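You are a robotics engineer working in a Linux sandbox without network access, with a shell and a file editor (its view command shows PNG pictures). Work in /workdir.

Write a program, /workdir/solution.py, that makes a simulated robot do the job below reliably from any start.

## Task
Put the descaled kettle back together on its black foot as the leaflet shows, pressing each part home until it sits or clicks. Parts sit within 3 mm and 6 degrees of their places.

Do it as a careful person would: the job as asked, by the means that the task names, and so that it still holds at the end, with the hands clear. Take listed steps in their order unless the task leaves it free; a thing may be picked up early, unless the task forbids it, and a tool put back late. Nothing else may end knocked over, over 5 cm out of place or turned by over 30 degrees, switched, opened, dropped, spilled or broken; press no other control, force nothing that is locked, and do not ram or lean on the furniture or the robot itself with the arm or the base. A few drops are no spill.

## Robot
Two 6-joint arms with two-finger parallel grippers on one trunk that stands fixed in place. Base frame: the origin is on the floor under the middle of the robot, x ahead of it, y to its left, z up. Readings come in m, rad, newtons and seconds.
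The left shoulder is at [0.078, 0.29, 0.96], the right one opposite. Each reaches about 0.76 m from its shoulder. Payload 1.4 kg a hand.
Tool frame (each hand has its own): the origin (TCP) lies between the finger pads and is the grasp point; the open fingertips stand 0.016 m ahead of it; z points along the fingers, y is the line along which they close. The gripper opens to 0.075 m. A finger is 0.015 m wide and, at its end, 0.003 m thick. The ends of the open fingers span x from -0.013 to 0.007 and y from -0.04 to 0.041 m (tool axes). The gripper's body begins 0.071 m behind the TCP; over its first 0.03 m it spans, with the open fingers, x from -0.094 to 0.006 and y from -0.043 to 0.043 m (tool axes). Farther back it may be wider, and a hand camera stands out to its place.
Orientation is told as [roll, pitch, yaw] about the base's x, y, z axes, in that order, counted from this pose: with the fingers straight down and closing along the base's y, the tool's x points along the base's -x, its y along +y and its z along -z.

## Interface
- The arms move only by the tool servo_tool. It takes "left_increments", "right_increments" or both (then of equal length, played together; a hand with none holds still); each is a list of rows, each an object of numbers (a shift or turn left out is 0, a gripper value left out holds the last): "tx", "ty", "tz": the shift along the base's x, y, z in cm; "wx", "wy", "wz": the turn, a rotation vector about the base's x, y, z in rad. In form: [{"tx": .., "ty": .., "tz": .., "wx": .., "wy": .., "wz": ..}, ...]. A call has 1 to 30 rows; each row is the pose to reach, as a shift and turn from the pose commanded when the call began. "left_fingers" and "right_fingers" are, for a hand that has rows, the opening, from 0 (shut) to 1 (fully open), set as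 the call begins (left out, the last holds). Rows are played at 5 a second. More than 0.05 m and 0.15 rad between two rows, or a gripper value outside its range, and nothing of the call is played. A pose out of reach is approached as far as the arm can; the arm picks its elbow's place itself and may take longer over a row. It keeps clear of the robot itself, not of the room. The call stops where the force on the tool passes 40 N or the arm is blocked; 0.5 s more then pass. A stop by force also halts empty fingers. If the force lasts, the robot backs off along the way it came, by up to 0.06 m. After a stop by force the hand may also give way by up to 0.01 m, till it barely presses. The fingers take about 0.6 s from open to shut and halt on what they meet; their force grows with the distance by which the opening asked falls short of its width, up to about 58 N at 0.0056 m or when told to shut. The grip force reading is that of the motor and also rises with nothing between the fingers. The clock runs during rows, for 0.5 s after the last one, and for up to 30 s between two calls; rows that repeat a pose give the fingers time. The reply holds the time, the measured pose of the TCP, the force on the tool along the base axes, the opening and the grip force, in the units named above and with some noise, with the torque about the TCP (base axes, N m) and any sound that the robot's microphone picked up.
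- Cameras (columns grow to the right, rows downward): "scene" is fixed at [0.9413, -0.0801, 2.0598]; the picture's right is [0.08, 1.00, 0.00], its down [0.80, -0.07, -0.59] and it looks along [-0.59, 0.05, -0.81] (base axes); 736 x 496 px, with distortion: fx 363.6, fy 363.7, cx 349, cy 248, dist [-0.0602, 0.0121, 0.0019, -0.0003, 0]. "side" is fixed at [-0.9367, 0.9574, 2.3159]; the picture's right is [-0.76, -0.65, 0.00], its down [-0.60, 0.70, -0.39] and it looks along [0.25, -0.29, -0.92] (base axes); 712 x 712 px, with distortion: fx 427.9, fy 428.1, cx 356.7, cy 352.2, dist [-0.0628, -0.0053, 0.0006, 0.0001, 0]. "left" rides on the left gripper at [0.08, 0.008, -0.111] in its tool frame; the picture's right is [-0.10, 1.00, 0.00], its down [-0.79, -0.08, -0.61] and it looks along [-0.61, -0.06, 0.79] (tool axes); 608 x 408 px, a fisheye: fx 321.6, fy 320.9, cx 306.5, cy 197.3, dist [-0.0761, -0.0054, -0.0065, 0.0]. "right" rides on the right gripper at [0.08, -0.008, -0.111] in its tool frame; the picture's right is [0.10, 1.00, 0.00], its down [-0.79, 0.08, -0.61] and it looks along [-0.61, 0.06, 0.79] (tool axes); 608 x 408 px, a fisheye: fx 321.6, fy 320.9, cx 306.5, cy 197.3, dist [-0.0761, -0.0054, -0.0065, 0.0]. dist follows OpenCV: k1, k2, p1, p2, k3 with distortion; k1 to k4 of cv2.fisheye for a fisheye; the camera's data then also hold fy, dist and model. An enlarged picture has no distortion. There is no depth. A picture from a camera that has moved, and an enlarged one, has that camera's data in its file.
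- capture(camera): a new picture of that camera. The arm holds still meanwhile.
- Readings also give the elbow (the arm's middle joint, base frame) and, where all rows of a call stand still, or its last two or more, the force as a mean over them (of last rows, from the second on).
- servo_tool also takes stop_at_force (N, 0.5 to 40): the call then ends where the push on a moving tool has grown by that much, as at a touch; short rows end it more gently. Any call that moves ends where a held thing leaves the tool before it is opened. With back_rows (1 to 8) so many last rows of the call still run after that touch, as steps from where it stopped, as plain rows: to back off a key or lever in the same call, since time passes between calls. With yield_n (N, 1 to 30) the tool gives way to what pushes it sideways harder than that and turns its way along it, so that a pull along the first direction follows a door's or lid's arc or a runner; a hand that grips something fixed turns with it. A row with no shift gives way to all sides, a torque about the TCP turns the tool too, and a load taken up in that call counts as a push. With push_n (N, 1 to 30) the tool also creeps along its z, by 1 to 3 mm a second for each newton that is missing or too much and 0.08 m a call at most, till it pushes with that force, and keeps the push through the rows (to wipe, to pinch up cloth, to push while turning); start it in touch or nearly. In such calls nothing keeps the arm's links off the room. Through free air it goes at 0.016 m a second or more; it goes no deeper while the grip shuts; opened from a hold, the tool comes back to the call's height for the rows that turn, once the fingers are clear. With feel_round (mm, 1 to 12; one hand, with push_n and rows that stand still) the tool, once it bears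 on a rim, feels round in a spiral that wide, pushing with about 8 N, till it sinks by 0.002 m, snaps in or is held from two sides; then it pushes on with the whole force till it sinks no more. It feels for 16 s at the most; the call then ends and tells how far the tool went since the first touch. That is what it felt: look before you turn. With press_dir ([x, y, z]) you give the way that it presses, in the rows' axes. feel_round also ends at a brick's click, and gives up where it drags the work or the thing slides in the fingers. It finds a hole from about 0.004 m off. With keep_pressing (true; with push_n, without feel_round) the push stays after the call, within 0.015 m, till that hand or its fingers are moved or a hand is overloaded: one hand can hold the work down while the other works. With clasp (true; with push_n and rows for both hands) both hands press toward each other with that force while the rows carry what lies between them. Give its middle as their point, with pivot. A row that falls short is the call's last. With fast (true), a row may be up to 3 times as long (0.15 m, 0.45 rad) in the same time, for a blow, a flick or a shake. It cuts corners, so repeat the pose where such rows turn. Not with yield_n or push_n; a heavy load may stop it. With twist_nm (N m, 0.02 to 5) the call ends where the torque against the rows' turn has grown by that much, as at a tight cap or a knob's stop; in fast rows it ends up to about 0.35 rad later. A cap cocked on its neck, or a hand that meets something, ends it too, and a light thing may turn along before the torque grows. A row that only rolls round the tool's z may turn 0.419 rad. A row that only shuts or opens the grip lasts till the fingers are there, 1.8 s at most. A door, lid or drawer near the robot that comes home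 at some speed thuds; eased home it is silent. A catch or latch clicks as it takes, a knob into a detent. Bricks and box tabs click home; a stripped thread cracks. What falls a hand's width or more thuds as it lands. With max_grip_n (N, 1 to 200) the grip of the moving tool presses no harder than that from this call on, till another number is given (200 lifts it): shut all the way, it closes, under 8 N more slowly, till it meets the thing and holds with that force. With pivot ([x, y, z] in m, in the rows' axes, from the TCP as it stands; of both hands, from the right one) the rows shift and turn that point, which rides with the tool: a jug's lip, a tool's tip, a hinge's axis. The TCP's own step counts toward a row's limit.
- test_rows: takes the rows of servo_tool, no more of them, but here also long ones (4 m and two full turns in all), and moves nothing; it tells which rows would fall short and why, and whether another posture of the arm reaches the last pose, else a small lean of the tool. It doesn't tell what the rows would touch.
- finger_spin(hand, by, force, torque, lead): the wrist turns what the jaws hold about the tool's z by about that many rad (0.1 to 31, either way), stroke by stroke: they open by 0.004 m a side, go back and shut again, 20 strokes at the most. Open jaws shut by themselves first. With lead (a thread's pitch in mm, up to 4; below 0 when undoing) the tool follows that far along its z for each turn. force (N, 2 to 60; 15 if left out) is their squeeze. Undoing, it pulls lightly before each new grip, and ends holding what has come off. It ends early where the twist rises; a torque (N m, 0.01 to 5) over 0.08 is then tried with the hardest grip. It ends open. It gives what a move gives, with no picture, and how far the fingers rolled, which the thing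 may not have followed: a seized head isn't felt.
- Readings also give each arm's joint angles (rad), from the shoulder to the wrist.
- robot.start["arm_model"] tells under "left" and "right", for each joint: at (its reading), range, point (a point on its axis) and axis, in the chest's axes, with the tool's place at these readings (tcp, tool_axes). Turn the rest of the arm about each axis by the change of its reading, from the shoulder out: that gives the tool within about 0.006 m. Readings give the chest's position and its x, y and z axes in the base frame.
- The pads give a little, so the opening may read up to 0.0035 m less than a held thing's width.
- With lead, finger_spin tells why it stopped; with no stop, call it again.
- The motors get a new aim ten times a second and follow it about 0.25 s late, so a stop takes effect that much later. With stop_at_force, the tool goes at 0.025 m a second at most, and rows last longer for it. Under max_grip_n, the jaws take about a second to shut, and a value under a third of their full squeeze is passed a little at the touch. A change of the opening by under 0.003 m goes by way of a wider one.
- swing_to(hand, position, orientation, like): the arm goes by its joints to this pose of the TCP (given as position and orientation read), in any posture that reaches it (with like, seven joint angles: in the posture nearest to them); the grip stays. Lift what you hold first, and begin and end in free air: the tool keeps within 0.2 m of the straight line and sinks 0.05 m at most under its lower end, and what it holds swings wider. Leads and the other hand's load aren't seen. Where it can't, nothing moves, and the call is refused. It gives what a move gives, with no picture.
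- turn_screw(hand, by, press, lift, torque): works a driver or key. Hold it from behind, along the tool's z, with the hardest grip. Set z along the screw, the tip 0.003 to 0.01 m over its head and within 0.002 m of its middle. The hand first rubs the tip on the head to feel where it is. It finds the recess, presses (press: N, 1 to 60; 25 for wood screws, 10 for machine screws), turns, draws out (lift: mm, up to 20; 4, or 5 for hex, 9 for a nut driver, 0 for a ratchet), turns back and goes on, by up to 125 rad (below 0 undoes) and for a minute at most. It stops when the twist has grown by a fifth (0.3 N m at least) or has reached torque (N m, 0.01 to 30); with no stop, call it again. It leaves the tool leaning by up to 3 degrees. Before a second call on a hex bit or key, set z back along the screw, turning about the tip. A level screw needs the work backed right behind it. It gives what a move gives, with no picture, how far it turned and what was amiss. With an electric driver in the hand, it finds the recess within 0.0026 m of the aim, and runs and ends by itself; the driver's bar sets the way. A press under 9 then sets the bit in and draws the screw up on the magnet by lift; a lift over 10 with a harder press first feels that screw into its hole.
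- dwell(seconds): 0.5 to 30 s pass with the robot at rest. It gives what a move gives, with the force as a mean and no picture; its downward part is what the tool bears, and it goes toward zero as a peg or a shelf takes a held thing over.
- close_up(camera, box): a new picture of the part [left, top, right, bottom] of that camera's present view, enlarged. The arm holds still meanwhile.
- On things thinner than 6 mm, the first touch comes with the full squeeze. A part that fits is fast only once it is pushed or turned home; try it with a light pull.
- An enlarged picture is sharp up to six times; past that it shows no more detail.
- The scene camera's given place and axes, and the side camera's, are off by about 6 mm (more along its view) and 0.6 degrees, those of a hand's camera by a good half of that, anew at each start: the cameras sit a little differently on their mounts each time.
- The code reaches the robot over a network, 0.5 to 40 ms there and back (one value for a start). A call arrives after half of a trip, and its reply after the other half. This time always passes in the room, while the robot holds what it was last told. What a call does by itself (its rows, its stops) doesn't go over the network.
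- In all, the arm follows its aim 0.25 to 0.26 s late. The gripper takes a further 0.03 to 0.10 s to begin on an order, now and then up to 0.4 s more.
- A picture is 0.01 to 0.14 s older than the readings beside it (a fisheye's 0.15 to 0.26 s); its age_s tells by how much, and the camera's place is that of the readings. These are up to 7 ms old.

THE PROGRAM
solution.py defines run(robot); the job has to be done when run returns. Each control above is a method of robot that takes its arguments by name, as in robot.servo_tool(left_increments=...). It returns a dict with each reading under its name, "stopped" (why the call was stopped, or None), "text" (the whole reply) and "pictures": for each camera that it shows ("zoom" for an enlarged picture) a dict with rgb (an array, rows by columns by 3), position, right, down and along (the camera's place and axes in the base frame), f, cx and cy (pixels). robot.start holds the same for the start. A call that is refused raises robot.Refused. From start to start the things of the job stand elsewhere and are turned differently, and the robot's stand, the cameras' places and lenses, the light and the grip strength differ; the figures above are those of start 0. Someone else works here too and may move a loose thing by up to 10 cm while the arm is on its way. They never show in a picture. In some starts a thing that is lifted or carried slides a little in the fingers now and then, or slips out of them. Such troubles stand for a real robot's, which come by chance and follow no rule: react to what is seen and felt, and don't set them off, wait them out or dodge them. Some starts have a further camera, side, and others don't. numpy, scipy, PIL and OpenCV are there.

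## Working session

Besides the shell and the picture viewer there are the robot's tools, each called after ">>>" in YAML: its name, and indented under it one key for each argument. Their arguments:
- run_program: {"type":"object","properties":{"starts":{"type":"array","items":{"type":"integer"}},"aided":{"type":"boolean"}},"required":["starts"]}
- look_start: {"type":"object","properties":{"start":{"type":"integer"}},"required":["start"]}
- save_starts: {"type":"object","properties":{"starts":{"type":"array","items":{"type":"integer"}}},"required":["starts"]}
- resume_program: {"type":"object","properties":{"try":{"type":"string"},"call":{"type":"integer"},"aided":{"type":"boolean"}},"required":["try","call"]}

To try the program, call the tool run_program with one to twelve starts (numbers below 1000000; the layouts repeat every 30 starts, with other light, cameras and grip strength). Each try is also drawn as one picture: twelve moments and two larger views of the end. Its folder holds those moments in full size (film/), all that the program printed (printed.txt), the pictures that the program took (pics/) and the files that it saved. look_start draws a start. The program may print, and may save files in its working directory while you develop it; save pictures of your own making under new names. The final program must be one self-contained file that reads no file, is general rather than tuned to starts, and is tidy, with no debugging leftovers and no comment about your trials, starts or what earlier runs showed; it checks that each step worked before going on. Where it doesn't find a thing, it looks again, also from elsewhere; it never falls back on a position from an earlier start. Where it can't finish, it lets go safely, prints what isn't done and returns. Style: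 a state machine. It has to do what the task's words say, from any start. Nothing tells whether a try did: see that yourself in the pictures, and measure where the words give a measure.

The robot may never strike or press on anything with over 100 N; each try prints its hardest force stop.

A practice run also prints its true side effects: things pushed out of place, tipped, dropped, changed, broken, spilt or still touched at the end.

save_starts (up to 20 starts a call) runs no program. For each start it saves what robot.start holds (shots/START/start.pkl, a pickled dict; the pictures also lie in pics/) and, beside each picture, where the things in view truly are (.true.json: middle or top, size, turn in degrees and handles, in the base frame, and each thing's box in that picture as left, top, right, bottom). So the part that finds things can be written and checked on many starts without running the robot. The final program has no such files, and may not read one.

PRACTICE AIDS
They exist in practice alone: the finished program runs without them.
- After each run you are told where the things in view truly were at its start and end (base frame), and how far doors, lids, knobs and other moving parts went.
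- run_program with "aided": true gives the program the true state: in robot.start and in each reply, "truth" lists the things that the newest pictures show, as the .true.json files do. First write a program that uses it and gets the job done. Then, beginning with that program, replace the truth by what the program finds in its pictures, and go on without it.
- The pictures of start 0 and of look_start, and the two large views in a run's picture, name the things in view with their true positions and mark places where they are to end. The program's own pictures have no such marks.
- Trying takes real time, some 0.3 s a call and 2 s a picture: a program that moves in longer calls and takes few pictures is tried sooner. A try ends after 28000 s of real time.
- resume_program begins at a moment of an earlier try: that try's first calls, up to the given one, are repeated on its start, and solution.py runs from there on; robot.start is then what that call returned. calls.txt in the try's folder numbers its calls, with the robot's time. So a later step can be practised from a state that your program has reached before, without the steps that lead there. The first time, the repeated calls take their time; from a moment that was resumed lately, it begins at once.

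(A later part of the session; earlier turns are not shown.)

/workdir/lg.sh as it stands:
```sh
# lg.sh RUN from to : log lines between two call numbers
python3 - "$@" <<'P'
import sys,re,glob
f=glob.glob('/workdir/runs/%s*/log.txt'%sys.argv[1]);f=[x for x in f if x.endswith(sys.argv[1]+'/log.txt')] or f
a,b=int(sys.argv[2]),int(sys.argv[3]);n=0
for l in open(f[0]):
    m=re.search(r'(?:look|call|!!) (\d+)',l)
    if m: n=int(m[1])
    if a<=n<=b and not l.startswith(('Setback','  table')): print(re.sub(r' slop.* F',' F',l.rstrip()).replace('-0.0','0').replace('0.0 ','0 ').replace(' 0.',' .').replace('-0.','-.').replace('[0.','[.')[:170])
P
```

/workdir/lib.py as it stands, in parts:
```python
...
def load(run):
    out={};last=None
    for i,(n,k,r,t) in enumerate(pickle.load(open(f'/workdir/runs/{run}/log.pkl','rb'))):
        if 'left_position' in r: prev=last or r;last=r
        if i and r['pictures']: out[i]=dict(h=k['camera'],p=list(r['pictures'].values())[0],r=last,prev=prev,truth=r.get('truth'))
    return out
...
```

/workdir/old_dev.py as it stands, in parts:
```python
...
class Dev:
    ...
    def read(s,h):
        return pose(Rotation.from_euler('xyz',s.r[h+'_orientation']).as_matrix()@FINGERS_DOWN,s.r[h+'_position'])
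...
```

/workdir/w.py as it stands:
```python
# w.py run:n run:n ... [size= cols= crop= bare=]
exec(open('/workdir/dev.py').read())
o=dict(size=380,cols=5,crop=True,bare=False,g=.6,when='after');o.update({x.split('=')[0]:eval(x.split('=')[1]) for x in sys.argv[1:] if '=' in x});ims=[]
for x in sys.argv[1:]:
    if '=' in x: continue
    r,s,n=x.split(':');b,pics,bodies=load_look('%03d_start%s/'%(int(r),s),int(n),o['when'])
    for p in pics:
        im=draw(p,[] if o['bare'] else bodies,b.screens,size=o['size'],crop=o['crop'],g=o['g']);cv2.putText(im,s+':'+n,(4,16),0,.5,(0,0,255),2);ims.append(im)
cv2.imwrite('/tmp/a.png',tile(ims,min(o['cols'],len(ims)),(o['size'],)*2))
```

>>> run_program:
  starts: [10,11,12,13,14,15,16,17,18,19]
  aided: true

```text
start 10: the program ran to its end; ended at 2031 s after 1027 calls; force stops 0; side effects: none; picture: runs/026_start10/film.png
truly, at the start (base frame, m): kettle foot middle [0.502, 0.055, 0.765], turned -171.0 degrees; control block middle [0.338, -0.028, 0.747], turned 83.0 degrees; heating plate middle [0.307, 0.161, 0.757], turned 59.0 degrees; seal ring middle [0.354, 0.415, 0.757], turned 18.0 degrees; limescale filter middle [0.234, 0.028, 0.744], turned 45.0 degrees; steam pipe middle [0.438, -0.165, 0.783], turned -90.0 degrees; water gauge middle [0.418, -0.225, 0.796], turned -90.0 degrees; thermostat middle [0.245, -0.041, 0.749], turned 140.0 degrees; thermostat middle [0.226, -0.332, 0.749], turned -83.0 degrees; steel jug middle [0.592, 0.442, 0.81], turned 23.0 degrees; kettle handle middle [0.326, -0.36, 0.761], turned 115.0 degrees; switch block middle [0.529, -0.105, 0.75], turned -129.0 degrees; pilot lens middle [0.3, 0.068, 0.749], turned -161.0 degrees; rocker cap middle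 [0.364, -0.439, 0.748], turned -96.0 degrees; dished lid middle [0.512, -0.349, 0.763], turned 114.0 degrees; lid knob middle [0.245, -0.254, 0.756], turned 115.0 degrees
truly, at the end (base frame, m): kettle foot middle [0.392, 0.002, 0.765], turned 68.0 degrees; control block middle [0.384, -0.018, 0.759], turned 67.0 degrees; heating plate middle [0.384, -0.017, 0.79], turned 116.0 degrees; seal ring middle [0.385, -0.017, 0.789], turned -32.0 degrees; water gauge middle [0.449, -0.044, 0.843], turned -127.0 degrees; steel jug middle [0.403, 0.0, 0.84], turned 68.0 degrees; kettle handle middle [0.416, 0.059, 0.841], turned 68.0 degrees; switch block middle [0.416, 0.061, 0.902], turned 72.0 degrees; pilot lens middle [0.412, 0.049, 0.914], turned -160.0 degrees; rocker cap middle [0.419, 0.07, 0.913], turned 72.0 degrees; dished lid middle [0.384, -0.018, 0.909], turned 155.0 degrees; lid knob middle [0.384, -0.018, 0.921], turned -95.0 degrees; teakettle parts board middle [0.413, -0.265, 0.762], turned -90.0 degrees; teakettle parts board middle [0.47, 0.327, 0.744], turned -96.0 degrees
!! 65 the control block lies otherwise than was thought < take take _check_place
!! 167 the control block has slid in the fingers < take take _see_held _check_hold
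!! 208 the first thermostat lies otherwise than was thought < take take _check_place
!! 215 the first thermostat is not where it was thought to be < take take _see_around
!! 226 the first thermostat lies otherwise than was thought < take take _check_place
!! 233 the first thermostat is not where it was thought to be < take take _see_around
!! 243 the first thermostat is not where it was thought to be < take take _see_around
!! 253 the first thermostat lies otherwise than was thought < take take _check_place
!! 260 the first thermostat is not where it was thought to be < take take _see_around
!! 275 the first thermostat lies otherwise than was thought < take take _check_place
!! 327 the second thermostat lies otherwise than was thought < take take _check_place
!! 988 the knob has slid in the fingers < put_in bring _see _check_hold
The kettle is together.

start 11: the program ran to its end; ended at 2115 s after 1154 calls; force stops 1, the hardest at 40 N; side effects: none; picture: runs/026_start11/film.png
truly, at the start (base frame, m): kettle foot middle [0.589, -0.063, 0.765], turned 67.0 degrees; control block middle [0.329, -0.568, 0.752], turned -157.0 degrees; heating plate middle [0.34, 0.038, 0.758], turned -76.0 degrees; seal ring middle [0.392, 0.218, 0.757], turned 88.0 degrees; limescale filter middle [0.369, -0.194, 0.744], turned 93.0 degrees; steam pipe middle [0.507, -0.303, 0.783], turned -89.0 degrees; water gauge middle [0.488, -0.364, 0.796], turned -89.0 degrees; thermostat middle [0.311, -0.102, 0.749], turned -62.0 degrees; thermostat middle [0.485, -0.429, 0.757], turned 86.0 degrees; steel jug middle [0.585, 0.275, 0.81], turned -159.0 degrees; kettle handle middle [0.413, -0.349, 0.761], turned 78.0 degrees; switch block middle [0.458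, -0.079, 0.75], turned 142.0 degrees; pilot lens middle [0.325, -0.152, 0.749], turned -105.0 degrees; rocker cap middle [0.336, -0.397, 0.756], turned -116.0 degrees; dished lid middle [0.534, -0.57, 0.76], turned -108.0 degrees; lid knob middle [0.433, -0.216, 0.75], turned 94.0 degrees
truly, at the end (base frame, m): kettle foot middle [0.401, -0.004, 0.765], turned 71.0 degrees; heating plate middle [0.394, -0.024, 0.79], turned 85.0 degrees; seal ring middle [0.393, -0.024, 0.789], turned 84.0 degrees; limescale filter middle [0.382, -0.058, 0.864], turned 71.0 degrees; steam pipe middle [0.406, 0.012, 0.856], turned 11.0 degrees; water gauge middle [0.46, -0.046, 0.843], turned -49.0 degrees; steel jug middle [0.412, -0.005, 0.84], turned 71.0 degrees; kettle handle middle [0.42, 0.055, 0.841], turned 71.0 degrees; switch block middle [0.421, 0.057, 0.902], turned 72.0 degrees; pilot lens middle [0.417, 0.044, 0.914], turned 106.0 degrees; rocker cap middle [0.424, 0.065, 0.913], turned -108.0 degrees; dished lid middle [0.394, -0.024, 0.91], turned -35.0 degrees; lid knob middle [0.394, -0.024, 0.922], turned 79.0 degrees; teakettle parts board middle [0.484, -0.404, 0.762], turned -89.0 degrees
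!! 133 the second thermostat is not where it was thought to be < choose check_table check_table
!! 883 the pilot lens does not go in < put_in put_in _enter
!! 1005 the pilot lens does not go in < put_in put_in _enter
!! 1014 the right arm was stopped: stopped in row 1 (right hand): the force on the tool passed its limit at 40 N (the readings are from after the stop
The kettle is together.

start 12: the program ran to its end; ended at 1867 s after 967 calls; force stops 0; side effects: none; picture: runs/026_start12/film.png
truly, at the start (base frame, m): kettle foot middle [0.586, 0.022, 0.765], turned -14.0 degrees; control block middle [0.448, -0.497, 0.747], turned 48.0 degrees; heating plate middle [0.636, 0.182, 0.761], turned -69.0 degrees; seal ring middle [0.41, 0.42, 0.757], turned -126.0 degrees; limescale filter middle [0.418, 0.016, 0.744], turned -144.0 degrees; steam pipe middle [0.538, -0.215, 0.783], turned -90.0 degrees; water gauge middle [0.518, -0.275, 0.796], turned -90.0 degrees; thermostat middle [0.374, -0.058, 0.749], turned -48.0 degrees; thermostat middle [0.341, -0.464, 0.749], turned -48.0 degrees; steel jug middle [0.661, 0.435, 0.807], turned 101.0 degrees; kettle handle middle [0.453, -0.372, 0.761], turned -53.0 degrees; switch block middle [0.356, -0.136, 0.75], turned 4.0 degrees; pilot lens middle [0.492, -0.082, 0.749], turned 94.0 degrees; rocker cap middle [0.554, -0.147, 0.748], turned -16.0 degrees; dished lid middle [0.622, -0.419, 0.763], turned 165.0 degrees; lid knob middle [0.363, -0.232, 0.758], turned -36.0 degrees
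truly, at the end (base frame, m): kettle foot middle [0.404, 0.0, 0.765], turned 77.0 degrees; heating plate middle [0.4, -0.021, 0.79], turned -103.0 degrees; seal ring middle [0.4, -0.021, 0.789], turned -166.0 degrees; limescale filter middle [0.39, -0.055, 0.864], turned 76.0 degrees; water gauge middle [0.467, -0.037, 0.843], turned -108.0 degrees; steel jug middle [0.415, 0.0, 0.84], turned 76.0 degrees; kettle handle middle [0.419, 0.06, 0.841], turned 79.0 degrees; switch block middle [0.419, 0.062, 0.902], turned 79.0 degrees; pilot lens middle [0.416, 0.049, 0.914], turned 81.0 degrees; rocker cap middle [0.421, 0.071, 0.913], turned 79.0 degrees; dished lid middle [0.399, -0.021, 0.91], turned -134.0 degrees; lid knob middle [0.399, -0.021, 0.922], turned 25.0 degrees
!! 735 the pilot lens has slid in the fingers < take take _see_held _check_hold
!! 949 the right arm is hindered by the other < press run <genexpr> _press <genexpr> _poke withdraw follow follow _play
The kettle is together.

start 13: the program ran to its end; ended at 1966 s after 1042 calls; force stops 0; side effects: none; picture: runs/026_start13/film.png
truly, at the start (base frame, m): kettle foot middle [0.484, 0.005, 0.765], turned 93.0 degrees; control block middle [0.391, -0.189, 0.747], turned 125.0 degrees; heating plate middle [0.335, 0.139, 0.761], turned -105.0 degrees; seal ring middle [0.543, 0.378, 0.756], turned -27.0 degrees; limescale filter middle [0.277, -0.047, 0.744], turned 118.0 degrees; steam pipe middle [0.438, -0.265, 0.783], turned -90.0 degrees; water gauge middle [0.418, -0.325, 0.796], turned -90.0 degrees; thermostat middle [0.552, -0.415, 0.757], turned -62.0 degrees; thermostat middle [0.519, -0.491, 0.757], turned -89.0 degrees; steel jug middle [0.593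, 0.201, 0.809], turned -99.0 degrees; kettle handle middle [0.363, -0.294, 0.773], turned -51.0 degrees; switch block middle [0.386, -0.098, 0.75], turned -118.0 degrees; pilot lens middle [0.277, -0.119, 0.749], turned 130.0 degrees; rocker cap middle [0.409, -0.411, 0.756], turned 66.0 degrees; dished lid middle [0.404, -0.518, 0.761], turned -96.0 degrees; lid knob middle [0.26, -0.488, 0.758], turned 168.0 degrees
truly, at the end (base frame, m): kettle foot middle [0.392, 0.004, 0.765], turned 69.0 degrees; control block middle [0.385, -0.015, 0.759], turned 69.0 degrees; heating plate middle [0.384, -0.015, 0.79], turned -98.0 degrees; seal ring middle [0.385, -0.016, 0.789], turned -81.0 degrees; limescale filter middle [0.372, -0.049, 0.864], turned 69.0 degrees; water gauge middle [0.45, -0.04, 0.843], turned -111.0 degrees; steel jug middle [0.403, 0.003, 0.84], turned 69.0 degrees; kettle handle middle [0.414, 0.062, 0.841], turned 69.0 degrees; switch block middle [0.415, 0.064, 0.902], turned 69.0 degrees; pilot lens middle [0.41, 0.052, 0.914], turned 51.0 degrees; rocker cap middle [0.418, 0.072, 0.913], turned 69.0 degrees; dished lid middle [0.385, -0.015, 0.909], turned 140.0 degrees; lid knob middle [0.385, -0.015, 0.921], turned -42.0 degrees; teakettle parts board middle [0.413, -0.365, 0.762], turned -90.0 degrees; teakettle parts board middle [0.414, 0.27, 0.744], turned -92.0 degrees
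!! 728 the foot is not where it was thought to be < mend run <genexpr> _press _pinch _see see
!! 871 the pilot lens has slid in the fingers < put_in bring _see _check_hold
!! 949 the lid lies otherwise than was thought < take take _check_place
The kettle is together.

start 14: the program ran to its end; ended at 1856 s after 990 calls; force stops 0; side effects: none; picture: runs/026_start14/film.png
truly, at the start (base frame, m): kettle foot middle [0.385, -0.037, 0.765], turned -76.0 degrees; control block middle [0.295, -0.191, 0.747], turned 81.0 degrees; heating plate middle [0.591, 0.017, 0.753], turned 125.0 degrees; seal ring middle [0.324, 0.249, 0.757], turned -20.0 degrees; limescale filter middle [0.288, -0.582, 0.744], turned -164.0 degrees; steam pipe middle [0.438, -0.265, 0.783], turned -90.0 degrees; water gauge middle [0.418, -0.325, 0.796], turned -90.0 degrees; thermostat middle [0.256, -0.349, 0.757], turned -12.0 degrees; thermostat middle [0.583, -0.23, 0.749], turned -45.0 degrees; steel jug middle [0.525, 0.241, 0.81], turned 162.0 degrees; kettle handle middle [0.253, -0.444, 0.76], turned -124.0 degrees; switch block middle [0.351, -0.559, 0.75], turned -6.0 degrees; pilot lens middle [0.391, -0.15, 0.749], turned 99.0 degrees; rocker cap middle [0.26, -0.091, 0.748], turned -72.0 degrees; dished lid middle [0.468, -0.527, 0.76], turned 66.0 degrees; lid knob middle [0.318, -0.336, 0.758], turned 39.0 degrees
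truly, at the end (base frame, m): kettle foot middle [0.388, -0.006, 0.765], turned 70.0 degrees; control block middle [0.38, -0.026, 0.759], turned 70.0 degrees; heating plate middle [0.381, -0.025, 0.79], turned 120.0 degrees; seal ring middle [0.38, -0.025, 0.789], turned 40.0 degrees; steam pipe middle [0.394, 0.01, 0.856], turned 25.0 degrees; water gauge middle [0.447, -0.049, 0.843], turned -110.0 degrees; thermostat middle [0.367, -0.021, 0.767], turned 13.0 degrees; steel jug middle [0.399, -0.007, 0.84], turned 70.0 degrees; kettle handle middle [0.409, 0.052, 0.841], turned 70.0 degrees; switch block middle [0.41, 0.054, 0.902], turned 70.0 degrees; pilot lens middle [0.405, 0.042, 0.914], turned 78.0 degrees; rocker cap middle [0.413, 0.063, 0.913], turned 69.0 degrees; dished lid middle [0.381, -0.026, 0.91], turned 164.0 degrees; lid knob middle [0.381, -0.026, 0.922], turned 110.0 degrees; teakettle parts board middle [0.413, -0.365, 0.762], turned -90.0 degrees; teakettle parts board middle [0.429, 0.28, 0.744], turned -107.0 degrees
!! 744 the rocker cap lies otherwise than was thought < take take _check_place
!! 926 the knob lies otherwise than was thought < take take _check_place
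The kettle is together.

start 15: the program ran to its end; ended at 1957 s after 1010 calls; force stops 0; side effects: none; picture: runs/026_start15/film.png
truly, at the start (base frame, m): kettle foot middle [0.522, 0.131, 0.765], turned -101.0 degrees; control block middle [0.307, -0.328, 0.755], turned 59.0 degrees; heating plate middle [0.327, 0.153, 0.753], turned -90.0 degrees; seal ring middle [0.369, 0.338, 0.757], turned 57.0 degrees; limescale filter middle [0.368, -0.109, 0.752], turned -55.0 degrees; steam pipe middle [0.488, -0.115, 0.783], turned -90.0 degrees; water gauge middle [0.468, -0.175, 0.796], turned -90.0 degrees; thermostat middle [0.408, -0.346, 0.757], turned -56.0 degrees; thermostat middle [0.641, -0.265, 0.749], turned 93.0 degrees; steel jug middle [0.58, 0.433, 0.81], turned -112.0 degrees; kettle handle middle [0.28, -0.22, 0.756], turned -84.0 degrees; switch block middle [0.313, -0.038, 0.75], turned -42.0 degrees; pilot lens middle [0.348, 0.039, 0.749], turned -52.0 degrees; rocker cap middle [0.402, -0.408, 0.748], turned 178.0 degrees; dished lid middle [0.548, -0.27, 0.763], turned -90.0 degrees; lid knob middle [0.444, -0.006, 0.75], turned -57.0 degrees
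truly, at the end (base frame, m): kettle foot middle [0.381, 0.02, 0.765], turned 70.0 degrees; heating plate middle [0.374, 0.0, 0.79], turned -77.0 degrees; seal ring middle [0.375, 0.0, 0.789], turned 49.0 degrees; limescale filter middle [0.362, -0.033, 0.864], turned 70.0 degrees; steam pipe middle [0.386, 0.036, 0.856], turned -35.0 degrees; water gauge middle [0.44, -0.024, 0.843], turned -125.0 degrees; steel jug middle [0.392, 0.019, 0.84], turned 70.0 degrees; kettle handle middle [0.402, 0.079, 0.841], turned 73.0 degrees; switch block middle [0.402, 0.081, 0.902], turned 71.0 degrees; pilot lens middle [0.398, 0.068, 0.914], turned -160.0 degrees; rocker cap middle [0.405, 0.089, 0.913], turned -108.0 degrees; dished lid middle [0.374, 0.0, 0.91], turned -49.0 degrees; lid knob middle [0.374, 0.0, 0.922], turned 151.0 degrees
!! 102 the pilot lens is not where it was thought to be < set_down set_down _see_held
!! 401 the seal ring has slid in the fingers < take take _see_held _check_hold
!! 740 the switch block lies otherwise than was thought < take take _check_place
The kettle is together.

start 16: the program ran to its end; ended at 1759 s after 929 calls; force stops 0; side effects: none; picture: runs/026_start16/film.png
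truly, at the start (base frame, m): kettle foot middle [0.497, 0.012, 0.765], turned -89.0 degrees; control block middle [0.437, -0.542, 0.747], turned 47.0 degrees; heating plate middle [0.31, 0.12, 0.757], turned 34.0 degrees; seal ring middle [0.344, 0.357, 0.757], turned -47.0 degrees; limescale filter middle [0.463, -0.425, 0.752], turned 177.0 degrees; steam pipe middle [0.488, -0.215, 0.783], turned -90.0 degrees; water gauge middle [0.468, -0.275, 0.796], turned -90.0 degrees; thermostat middle [0.322, -0.059, 0.749], turned 108.0 degrees; thermostat middle [0.449, -0.474, 0.749], turned 12.0 degrees; steel jug middle [0.632, 0.295, 0.81], turned -4.0 degrees; kettle handle middle [0.569, -0.171, 0.758], turned 100.0 degrees; switch block middle [0.402, -0.102, 0.75], turned -9.0 degrees; pilot lens middle [0.324, -0.327, 0.757], turned 29.0 degrees; rocker cap middle [0.363, -0.251, 0.756], turned 88.0 degrees; dished lid middle [0.548, -0.37, 0.763], turned -90.0 degrees; lid knob middle [0.595, -0.031, 0.75], turned -29.0 degrees
truly, at the end (base frame, m): kettle foot middle [0.4, 0.022, 0.765], turned 72.0 degrees; heating plate middle [0.394, 0.002, 0.79], turned 45.0 degrees; seal ring middle [0.394, 0.002, 0.789], turned -27.0 degrees; limescale filter middle [0.382, -0.032, 0.864], turned 72.0 degrees; steam pipe middle [0.405, 0.038, 0.856], turned -4.0 degrees; water gauge middle [0.46, -0.02, 0.843], turned -110.0 degrees; steel jug middle [0.411, 0.021, 0.84], turned 72.0 degrees; kettle handle middle [0.419, 0.081, 0.841], turned 72.0 degrees; switch block middle [0.42, 0.083, 0.902], turned 72.0 degrees; pilot lens middle [0.416, 0.07, 0.914], turned 171.0 degrees; rocker cap middle [0.422, 0.091, 0.913], turned 74.0 degrees; dished lid middle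 [0.394, 0.002, 0.91], turned -37.0 degrees; lid knob middle [0.394, 0.002, 0.922], turned -20.0 degrees; teakettle parts board middle [0.463, -0.315, 0.762], turned -90.0 degrees; teakettle parts board middle [0.467, 0.303, 0.744], turned -91.0 degrees
The kettle is together.

start 17: the program ran to its end; ended at 1566 s after 815 calls; force stops 0; side effects: none; picture: runs/026_start17/film.png
truly, at the start (base frame, m): kettle foot middle [0.546, -0.102, 0.765], turned 85.0 degrees; control block middle [0.376, -0.352, 0.755], turned 175.0 degrees; heating plate middle [0.495, 0.158, 0.761], turned -159.0 degrees; seal ring middle [0.331, 0.339, 0.757], turned 100.0 degrees; limescale filter middle [0.452, -0.058, 0.744], turned 156.0 degrees; steam pipe middle [0.488, -0.265, 0.783], turned -90.0 degrees; water gauge middle [0.468, -0.325, 0.796], turned -90.0 degrees; thermostat middle [0.343, -0.584, 0.749], turned -4.0 degrees; thermostat middle [0.413, -0.51, 0.749], turned -114.0 degrees; steel jug middle [0.668, 0.177, 0.806], turned 76.0 degrees; kettle handle middle [0.328, -0.207, 0.753], turned 115.0 degrees; switch block middle [0.312, -0.407, 0.758], turned -81.0 degrees; pilot lens middle [0.629, -0.312, 0.749], turned 158.0 degrees; rocker cap middle [0.318, -0.148, 0.748], turned 109.0 degrees; dished lid middle [0.564, -0.407, 0.763], turned -178.0 degrees; lid knob middle [0.442, -0.206, 0.75], turned -174.0 degrees
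truly, at the end (base frame, m): kettle foot middle [0.385, -0.003, 0.765], turned 67.0 degrees; heating plate middle [0.376, -0.022, 0.79], turned -15.0 degrees; seal ring middle [0.376, -0.022, 0.789], turned 105.0 degrees; water gauge middle [0.441, -0.049, 0.843], turned -128.0 degrees; steel jug middle [0.395, -0.005, 0.84], turned 68.0 degrees; kettle handle middle [0.408, 0.054, 0.841], turned 68.0 degrees; switch block middle [0.409, 0.056, 0.902], turned 68.0 degrees; pilot lens middle [0.404, 0.044, 0.914], turned -138.0 degrees; rocker cap middle [0.412, 0.065, 0.913], turned 68.0 degrees; dished lid middle [0.376, -0.022, 0.91], turned -126.0 degrees; lid knob middle [0.376, -0.022, 0.922], turned -171.0 degrees; teakettle parts board middle [0.463, -0.365, 0.762], turned -90.0 degrees; teakettle parts board middle [0.457, 0.241, 0.744], turned -92.0 degrees
!! 200 the second thermostat lies otherwise than was thought < take take _check_place
The kettle is together.

start 18: the program ran to its end; ended at 922 s after 254 calls; force stops 0; side effects: none; picture: runs/026_start18/film.png
truly, at the start (base frame, m): kettle foot middle [0.308, 0.051, 0.765], turned 145.0 degrees; control block middle [0.249, -0.428, 0.754], turned 32.0 degrees; heating plate middle [0.482, 0.415, 0.761], turned 82.0 degrees; seal ring middle [0.329, 0.429, 0.757], turned -12.0 degrees; limescale filter middle [0.478, 0.007, 0.744], turned 21.0 degrees; steam pipe middle [0.438, -0.215, 0.783], turned -90.0 degrees; water gauge middle [0.418, -0.275, 0.796], turned -90.0 degrees; thermostat middle [0.506, -0.493, 0.749], turned 72.0 degrees; steel jug middle [0.588, 0.224, 0.809], turned -67.0 degrees; kettle handle middle [0.469, -0.157, 0.757], turned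 29.0 degrees; switch block middle [0.302, -0.269, 0.758], turned 50.0 degrees; pilot lens middle [0.589, -0.245, 0.749], turned 0.0 degrees; rocker cap middle [0.346, -0.113, 0.748], turned -33.0 degrees; dished lid middle [0.498, -0.37, 0.763], turned -90.0 degrees; lid knob middle [0.319, -0.202, 0.758], turned 122.0 degrees; teakettle parts board middle [0.416, 0.3, 0.744], turned -91.0 degrees
truly, at the end (base frame, m): kettle foot middle [0.39, -0.001, 0.765], turned 68.0 degrees; control block middle [0.382, -0.021, 0.759], turned 68.0 degrees; heating plate middle [0.482, 0.415, 0.761], turned 82.0 degrees; seal ring middle [0.329, 0.429, 0.757], turned -12.0 degrees; limescale filter middle [0.269, -0.091, 0.744], turned -60.0 degrees; steam pipe middle [0.438, -0.215, 0.783], turned -90.0 degrees; water gauge middle [0.418, -0.275, 0.796], turned -90.0 degrees; thermostat middle [0.544, -0.275, 0.757], turned 144.0 degrees; thermostat middle [0.506, -0.493, 0.749], turned 72.0 degrees; steel jug middle [0.588, 0.224, 0.809], turned -67.0 degrees; kettle handle middle [0.469, -0.157, 0.757], turned 29.0 degrees; switch block middle [0.302, -0.269, 0.758], turned 50.0 degrees; pilot lens middle [0.589, -0.245, 0.749], turned 0.0 degrees; rocker cap middle [0.346, -0.113, 0.748], turned -33.0 degrees; dished lid middle [0.498, -0.37, 0.763], turned -90.0 degrees; lid knob middle [0.319, -0.202, 0.758], turned 122.0 degrees
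!! 54 the rocker cap is not where it was thought to be < choose check_table check_table
!! 172 the first thermostat can be neither taken nor shoved < nudge nudge
!! 181 the first thermostat can be neither taken nor shoved < nudge nudge
!! 187 the first thermostat can be neither taken nor shoved < nudge nudge
!! 193 the first thermostat can be neither taken nor shoved < nudge nudge
!! 199 the first thermostat can be neither taken nor shoved < nudge nudge
!! 205 the first thermostat can be neither taken nor shoved < nudge nudge
!! 211 the first thermostat can be neither taken nor shoved < nudge nudge
!! 217 the first thermostat can be neither taken nor shoved < nudge nudge
!! 223 the first thermostat can be neither taken nor shoved < nudge nudge
!! 229 the first thermostat can be neither taken nor shoved < nudge nudge
!! 235 the first thermostat can be neither taken nor shoved < nudge nudge
!! 241 the first thermostat can be neither taken nor shoved < nudge nudge
!! 247 the first thermostat can be neither taken nor shoved < nudge nudge
Not done: first thermostat, second thermostat, heating plate, seal ring, jug, steam pipe, limescale filter, water gauge, handle, switch block, rocker cap, pilot lens, lid, knob.

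start 19: the program ran to its end; ended at 1800 s after 964 calls; force stops 0; side effects: none; picture: runs/026_start19/film.png
truly, at the start (base frame, m): kettle foot middle [0.487, -0.09, 0.765], turned 4.0 degrees; control block middle [0.427, -0.579, 0.747], turned -148.0 degrees; heating plate middle [0.411, 0.075, 0.759], turned 167.0 degrees; seal ring middle [0.433, 0.263, 0.757], turned -130.0 degrees; limescale filter middle [0.542, -0.478, 0.752], turned -171.0 degrees; steam pipe middle [0.538, -0.265, 0.783], turned -90.0 degrees; water gauge middle [0.518, -0.325, 0.796], turned -90.0 degrees; thermostat middle [0.642, -0.196, 0.749], turned 19.0 degrees; thermostat middle [0.319, -0.058, 0.749], turned -168.0 degrees; steel jug middle [0.619, 0.141, 0.81], turned -174.0 degrees; kettle handle middle [0.431, -0.332, 0.769], turned 68.0 degrees; switch block middle [0.468, -0.421, 0.758], turned -41.0 degrees; pilot lens middle [0.371, -0.044, 0.749], turned -58.0 degrees; rocker cap middle [0.346, -0.365, 0.748], turned 78.0 degrees; dished lid middle [0.631, -0.461, 0.763], turned -176.0 degrees; lid knob middle [0.616, -0.102, 0.75], turned -30.0 degrees
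truly, at the end (base frame, m): kettle foot middle [0.412, 0.002, 0.765], turned 71.0 degrees; heating plate middle [0.406, -0.019, 0.79], turned -156.0 degrees; seal ring middle [0.405, -0.018, 0.789], turned -151.0 degrees; limescale filter middle [0.394, -0.052, 0.864], turned 71.0 degrees; steam pipe middle [0.417, 0.018, 0.856], turned -4.0 degrees; water gauge middle [0.472, -0.04, 0.843], turned -94.0 degrees; steel jug middle [0.423, 0.001, 0.84], turned 71.0 degrees; kettle handle middle [0.432, 0.061, 0.841], turned 71.0 degrees; switch block middle [0.432, 0.062, 0.902], turned 71.0 degrees; pilot lens middle [0.428, 0.05, 0.914], turned -89.0 degrees; rocker cap middle [0.435, 0.071, 0.913], turned 70.0 degrees; dished lid middle [0.405, -0.018, 0.909], turned -121.0 degrees; lid knob middle [0.405, -0.018, 0.921], turned -17.0 degrees
!! 350 the jug has slid in the fingers < take take _see_held _check_hold
!! 553 the handle has slid in the fingers < set_down set_down _see_held _check_hold
The kettle is together.
```

```bash
cd /workdir; cp -r src bak/src_run26; sort -k3 -n /tmp/mem.txt | head -3; grep -ho 'MB [0-9]*' runs/026*/log.txt | sort -k2 -n | tail -1; cat > fin.py <<'E'
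# fin.py run: last truth of each part relative to the foot's axis (aided runs)
import sys,glob,pickle,re,numpy as np,math
for d in sorted(glob.glob('/workdir/runs/%03d_start*'%int(sys.argv[1]))):
    T={};th={}
    for f in sorted(glob.glob(d+'/look_*.pkl')):
        D=pickle.load(open(f,'rb'));T=D['truth']
        for k,t in T.items():
            if 'therm' in k and t['centre'][2]>.76 and t['centre'][2]<.772: th[int(f[-8:-4])]=t
    L=open(d+'/log.txt').read();h=' '.join(re.findall('heard: ([^|\n]*)',L))
    print(d[-2:],' '.join('%s %.0f/%d'%(k.split()[-1][:5],t['centre'][2]*1000,t.get('tilt',0)) for k,t in sorted(T.items()) if 'board' not in k),{w:h.count(w) for w in set(re.findall('[a-z]+',h))})
E
python3 fin.py 26; sh lg.sh 026_start18 150 182 | cut -c1-170; grep search runs/026_start18/log.txt | head
```

```text
06:18:11 2811 1176 3.62
06:18:01 2806 1181 3.10
06:18:21 2753 1233 3.68
MB 338
10 block 759/0 lid 909/0 plate 790/0 foot 765/0 handl 841/0 knob 921/0 filte 864/0 lens 914/0 cap 913/0 ring 789/0 pipe 856/0 jug 840/0 block 902/0 leafl 873/0 therm 767/0 gauge 843/0 {'pop': 1, 'snap': 10}
11 block 759/0 lid 910/0 plate 790/0 foot 765/0 handl 841/0 knob 922/0 filte 864/1 lens 914/0 cap 913/0 ring 789/0 pipe 856/0 jug 840/0 block 902/0 therm 767/0 gauge 843/0 {'snap': 9}
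12 tray 756/0 block 759/0 lid 910/0 plate 790/0 foot 765/0 handl 841/0 knob 922/0 filte 864/1 grid 454/0 lens 914/0 cap 913/0 ring 789/0 pipe 856/0 jug 840/0 block 902/0 leafl 873/0 therm 767/0 gauge 843/0 {'pop': 1, 'snap': 10}
13 tray 756/0 block 759/0 lid 909/0 plate 790/0 foot 765/0 handl 841/0 knob 921/0 filte 864/1 lens 914/0 cap 913/0 ring 789/0 pipe 856/0 jug 840/0 block 902/0 leafl 873/0 therm 767/0 gauge 843/0 {'pop': 3, 'snap': 12}
14 block 759/0 lid 910/0 plate 790/0 foot 765/0 handl 841/0 knob 922/0 filte 864/1 lens 914/0 cap 913/0 ring 789/0 pipe 856/0 jug 840/0 block 902/0 therm 767/0 gauge 843/0 {'snap': 9}
15 block 759/0 lid 910/0 plate 790/0 foot 765/0 handl 841/0 knob 922/0 filte 864/0 lens 914/0 cap 913/0 ring 789/0 pipe 856/0 jug 840/0 block 902/0 therm 767/0 gauge 843/0 {'pop': 1, 'snap': 10}
16 block 759/0 lid 910/0 plate 790/0 foot 765/0 handl 841/0 knob 922/0 filte 864/1 lens 914/0 cap 913/0 ring 789/0 pipe 856/0 jug 840/0 block 902/0 therm 767/0 gauge 843/0 {'snap': 9}
17 tray 756/0 block 759/0 lid 910/0 plate 790/0 foot 765/0 handl 841/0 knob 922/0 filte 864/1 lens 914/0 cap 913/0 ring 789/0 pipe 856/0 jug 840/0 block 902/0 leafl 873/0 therm 767/0 gauge 843/0 {'pop': 1, 'snap': 10}
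18 tray 756/0 block 759/0 lid 763/0 plate 761/0 foot 765/0 handl 757/83 knob 758/0 filte 744/67 lens 749/0 cap 748/0 ring 757/0 pipe 783/0 jug 809/7 block 758/0 therm 749/0 gauge 796/0 {}
19 block 759/0 lid 909/0 plate 790/0 foot 765/0 handl 841/0 knob 921/0 filte 864/0 lens 914/0 cap 913/0 ring 789/0 pipe 856/0 jug 840/0 block 902/0 therm 767/0 gauge 843/0 {'snap': 9}
  look 153 g0/3 .82 .66 held d [.6 -.2 3.3] [.7 1.5 -.5] MISS [-3.8 3.4 22.2] [.9 2.2 .6] F 1.0
  look 153 g0/11 .82 .66 held d [.6 -.2 3.3] [.7 1.5 -.5] MISS [-3.8 3.4 22.2] [.9 2.2 .6] F 1.0
  look 160 g0/3 .84 .65 held d [-.1 -.1 .3] [.1 0 0] MISS [.4 -.2 17.8] [.2 .2 .5] F .0
  bear 0: Fz 1.8 short [-.6 -.2 .4]
  look 163 g0/3 .83 .66 held d [0 0 .1] [0 -.1 0] MISS [.3 -.5 7.2] [-.1 .2 .0] F 1.8
  bear 3: Fz 6.4 short [-.8 -.3 -.1]
  bear 6: Fz 4.2 short [-.5 -.5 -.2]
  bear 0: Fz -1.1 short [0 -.1 .7]
== PRESS control block  call 168  t 329 cpu 56 MB 319
  look 170 g0/4 .84 .65 free d [-.1 .3 -.6] [-.2 0 .2] MISS [-.4 0 .1] [-.1 -.2 .2] F -2.0
== CHOOSE first thermostat  call 170  t 329 cpu 58 MB 319
!! 172 the first thermostat can be neither taken nor shoved < nudge nudge
== RECOVER first thermostat  call 172  t 329 cpu 99 MB 319
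  look 179 g0/2 .70 .71 .63 .37 free d [0 0 .0] [0 0 .0] F .1
  look 179 g0/3 .66 free d [.3 .2 -.1] [.3 -.1 .4] F .1
  look 179 g0/7 .66 free d [.3 .2 -.1] [.3 -.1 .4] F .1
  look 179 g7/11 .83 free d [-.4 1.6 .3] [6.9 2.4 3.0] F .1
== CHOOSE first thermostat  call 179  t 383 cpu 101 MB 319
!! 181 the first thermostat can be neither taken nor shoved < nudge nudge
== RECOVER first thermostat  call 181  t 383 cpu 131 MB 319
  search rocker cap 1 0.30 (array([ 0.34, -0.11,  0.74]), array([0.  , 0.01, 1.  ])) call 12
  search second thermostat 1 0.00 False call 12
```

```bash
cd /workdir; sh lg.sh 026_start10 200 285 | cut -c1-150 | grep -v 'g0/2 .* d \[0 0 .0\]'; python3 w.py 26:10:208 26:10:215 26:10:226 26:10:253 26:10:327 26:17:200 26:14:744 26:14:926 26:15:740 26:13:949 26:10:65 26:18:178 size=300 cols=6
```

```text
first thermostat r1.4[16/7 20/4] pinch [ .   .  15.5] pad [ .  . 11.] from [ .22 -.33  .74] to [ .37 01  .76] rise 16 call 203
  look 208 g2/3 .44 .74 .75 .20 free d [1.4 1.2 -.1] [-.4 -2.2 18.7] F 2.4
  look 208 g2/7 .44 .74 .75 .20 free d [1.4 1.2 -.1] [-.4 -2.2 18.7] F 2.4
  look 208 g2/11 .44 .74 .75 .20 free d [1.4 1.2 -.1] [-.4 -2.2 18.7] F 2.4
!! 208 the first thermostat lies otherwise than was thought < take take _check_place
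== RECOVER first thermostat  call 208  t 406 cpu 85 MB 338
== CHOOSE first thermostat  call 209  t 413 cpu 85 MB 338
first thermostat r2.0[17/7 20/4] pinch [ .   .  15.5] pad [-3.5  .  12. ] from [ .22 -.33  .74] to [ .37 01  .76] rise 18 call 213
  look 215 g2/3 .14 .40 .00 .77 free d [1.1 -1.8 -.1] [1.2 -1.7 -25.7] F 1.5
  look 215 g2/7 .14 .40 .00 .77 free d [1.1 -1.8 -.1] [1.2 -1.7 -25.7] F 1.5
  look 215 g2/11 .14 .40 .00 .77 free d [1.1 -1.8 -.1] [1.2 -1.7 -25.7] F 1.5
!! 215 the first thermostat is not where it was thought to be < take take _see_around
== RECOVER first thermostat  call 215  t 421 cpu 90 MB 338
  look 219 g1/3 .77 free d [0 .3 -.1] [.5 .1 -6.6] F 1.0
  look 219 g6/7 .88 free d [-.2 .9 -.1] [0 0 21.3] F 1.0
  look 219 g6/11 .88 free d [-.2 .9 -.1] [0 0 21.3] F 1.0
== CHOOSE first thermostat  call 219  t 435 cpu 92 MB 338
first thermostat r2.1[21/7 20/4] pinch [ .   .  15.5] pad [ .  . 11.] from [ .22 -.33  .74] to [ .37 01  .76] rise 16 call 223
  look 226 g2/3 .32 .58 .00 .77 free d [.9 -1.9 -.1] [.7 -1.3 -23.6] F 2.4
  look 226 g2/7 .32 .58 .00 .77 free d [.9 -1.9 -.1] [.7 -1.3 -23.6] F 2.4
  look 226 g2/11 .32 .58 .00 .77 free d [.9 -1.9 -.1] [.7 -1.3 -23.6] F 2.4
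!! 226 the first thermostat lies otherwise than was thought < take take _check_place
== RECOVER first thermostat  call 226  t 447 cpu 97 MB 338
== CHOOSE first thermostat  call 227  t 453 cpu 97 MB 338
first thermostat r2.7[24/7 27/4] pinch [ .   .  15.5] pad [-6.  .  7.] from [ .22 -.33  .74] to [ .37 01  .76] rise 16 call 231
  look 233 g2/3 .25 .38 .00 .74 free d [0 .7 -.1] [-.9 -1.1 18.5] F 1.7
  look 233 g2/7 .25 .38 .00 .74 free d [0 .7 -.1] [-.9 -1.1 18.5] F 1.7
  look 233 g2/11 .25 .38 .00 .74 free d [0 .7 -.1] [-.9 -1.1 18.5] F 1.7
!! 233 the first thermostat is not where it was thought to be < take take _see_around
== RECOVER first thermostat  call 233  t 463 cpu 104 MB 338
  look 237 g0/3 .88 free d [-.4 1.2 -.1] [.4 .1 1.9] F .9
  look 237 g3/7 .98 free d [-1.3 2.2 -.1] [0 0 34.9] F .9
  look 237 g3/11 .98 free d [-1.3 2.2 -.1] [0 0 34.9] F .9
== CHOOSE first thermostat  call 237  t 477 cpu 106 MB 338
first thermostat r2.8[22/7 20/4] pinch [ .   .  15.5] pad [ .  . 11.] from [ .22 -.33  .74] to [ .37 01  .76] rise 16 call 241
  look 243 g2/3 .24 .33 .00 .72 free d [1.7 -1.5 -.1] [1.1 -1.0 -24.1] F 2.1
  look 243 g2/7 .24 .33 .00 .72 free d [1.7 -1.5 -.1] [1.1 -1.0 -24.1] F 2.1
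  look 243 g2/11 .24 .33 .00 .72 free d [1.7 -1.5 -.1] [1.1 -1.0 -24.1] F 2.1
!! 243 the first thermostat is not where it was thought to be < take take _see_around
== RECOVER first thermostat  call 243  t 491 cpu 114 MB 338
  look 247 g0/3 .93 free d [.6 .3 -.1] [.4 -.1 1.0] F .7
  look 247 g0/7 .93 free d [.6 .3 -.1] [.4 -.1 1.0] F .7
  look 247 g0/11 .93 free d [.6 .3 -.1] [.4 -.1 1.0] F .7
== CHOOSE first thermostat  call 247  t 504 cpu 115 MB 338
first thermostat r3.1[18/7 27/4] pinch [ .   .  15.5] pad [-6.  .  7.] from [ .22 -.33  .74] to [ .37 01  .76] rise 16 call 251
  look 253 g2/3 .37 .59 .74 .13 free d [.5 -.7 0] [0 -1.1 -17.4] F 1.8
  look 253 g4/7 .29 .58 .76 .13 free d [.6 -1.4 -.2] [0 0 -36.7] F 1.8
  look 253 g4/11 .29 .58 .76 .13 free d [.6 -1.4 -.2] [0 0 -36.7] F 1.8
!! 253 the first thermostat lies otherwise than was thought < take take _check_place
== RECOVER first thermostat  call 253  t 518 cpu 127 MB 338
== CHOOSE first thermostat  call 254  t 526 cpu 127 MB 338
first thermostat r3.5[17/7 27/4] pinch [ .   .  15.5] pad [-.  . 11.] from [ .22 -.33  .74] to [ .37 01  .76] rise 16 call 258
  look 260 g2/3 .30 .31 .80 .69 free d [-.4 .2 -.1] [-.7 .2 21.5] F 1.2
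  look 260 g6/7 .28 .31 .80 .69 free d [-.8 .9 -.1] [0 0 34.8] F 1.2
  look 260 g6/11 .28 .31 .80 .69 free d [-.8 .9 -.1] [0 0 34.8] F 1.2
!! 260 the first thermostat is not where it was thought to be < take take _see_around
== RECOVER first thermostat  call 260  t 541 cpu 141 MB 338
  look 264 g0/3 .82 free d [0 .6 -.1] [.3 0 8.4] F .1
  look 264 g0/7 .82 free d [0 .6 -.1] [.3 0 8.4] F .1
  look 264 g0/11 .82 free d [0 .6 -.1] [.3 0 8.4] F .1
== CHOOSE first thermostat  call 264  t 556 cpu 142 MB 338
first thermostat r3.9[24/7 27/4] pinch [ .   .  15.5] pad [-6.  .  7.] from [ .22 -.33  .74] to [ .37 01  .76] rise 16 call 268
  look 270 g2/3 .36 .33 .00 .71 free d [0 -1.3 -.1] [.5 .2 -11.4] F 2.1
  look 270 g2/7 .36 .33 .00 .71 free d [0 -1.3 -.1] [.5 .2 -11.4] F 2.1
  look 270 g2/11 .36 .33 .00 .71 free d [0 -1.3 -.1] [.5 .2 -11.4] F 2.1
  look 273 g0/2 .63 free d [-2.1 -.9 .1] [-2.6 9.7 -2.1] F 1.5
!! 275 the first thermostat lies otherwise than was thought < take take _check_place
== RECOVER first thermostat  call 275  t 590 cpu 159 MB 338
== CHOOSE first thermostat  call 276  t 594 cpu 159 MB 338
first thermostat r3.6[10/7 10/4] pinch [ .   .  15.5] pad [-3.5  .  12. ] from [ .22 -.33  .74] to [ .37 01  .76] rise 20 call 280
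  look 282 g0/3 .74 .56 .78 .41 free d [-.7 .7 0] [0 -.1 0] F 1.9
  look 285 g0/2 .78 free d [.2 -.1 .2] [-.5 -.2 0] F 1.9
  grip 17.7 force 32Traceback (most recent call last):
  File "/workdir/w.py", line 6, in <module>
    r,s,n=x.split(':');b,pics,bodies=load_look('%03d_start%s/'%(int(r),s),int(n),o['when'])
                                     ~~~~~~~~~^^^^^^^^^^^^^^^^^^^^^^^^^^^^^^^^^^^^^^^^^^^^^
  File "<string>", line 86, in load_look
FileNotFoundError: [Errno 2] No such file or directory: '/workdir/runs/026_start10//look_0327.pkl'
```

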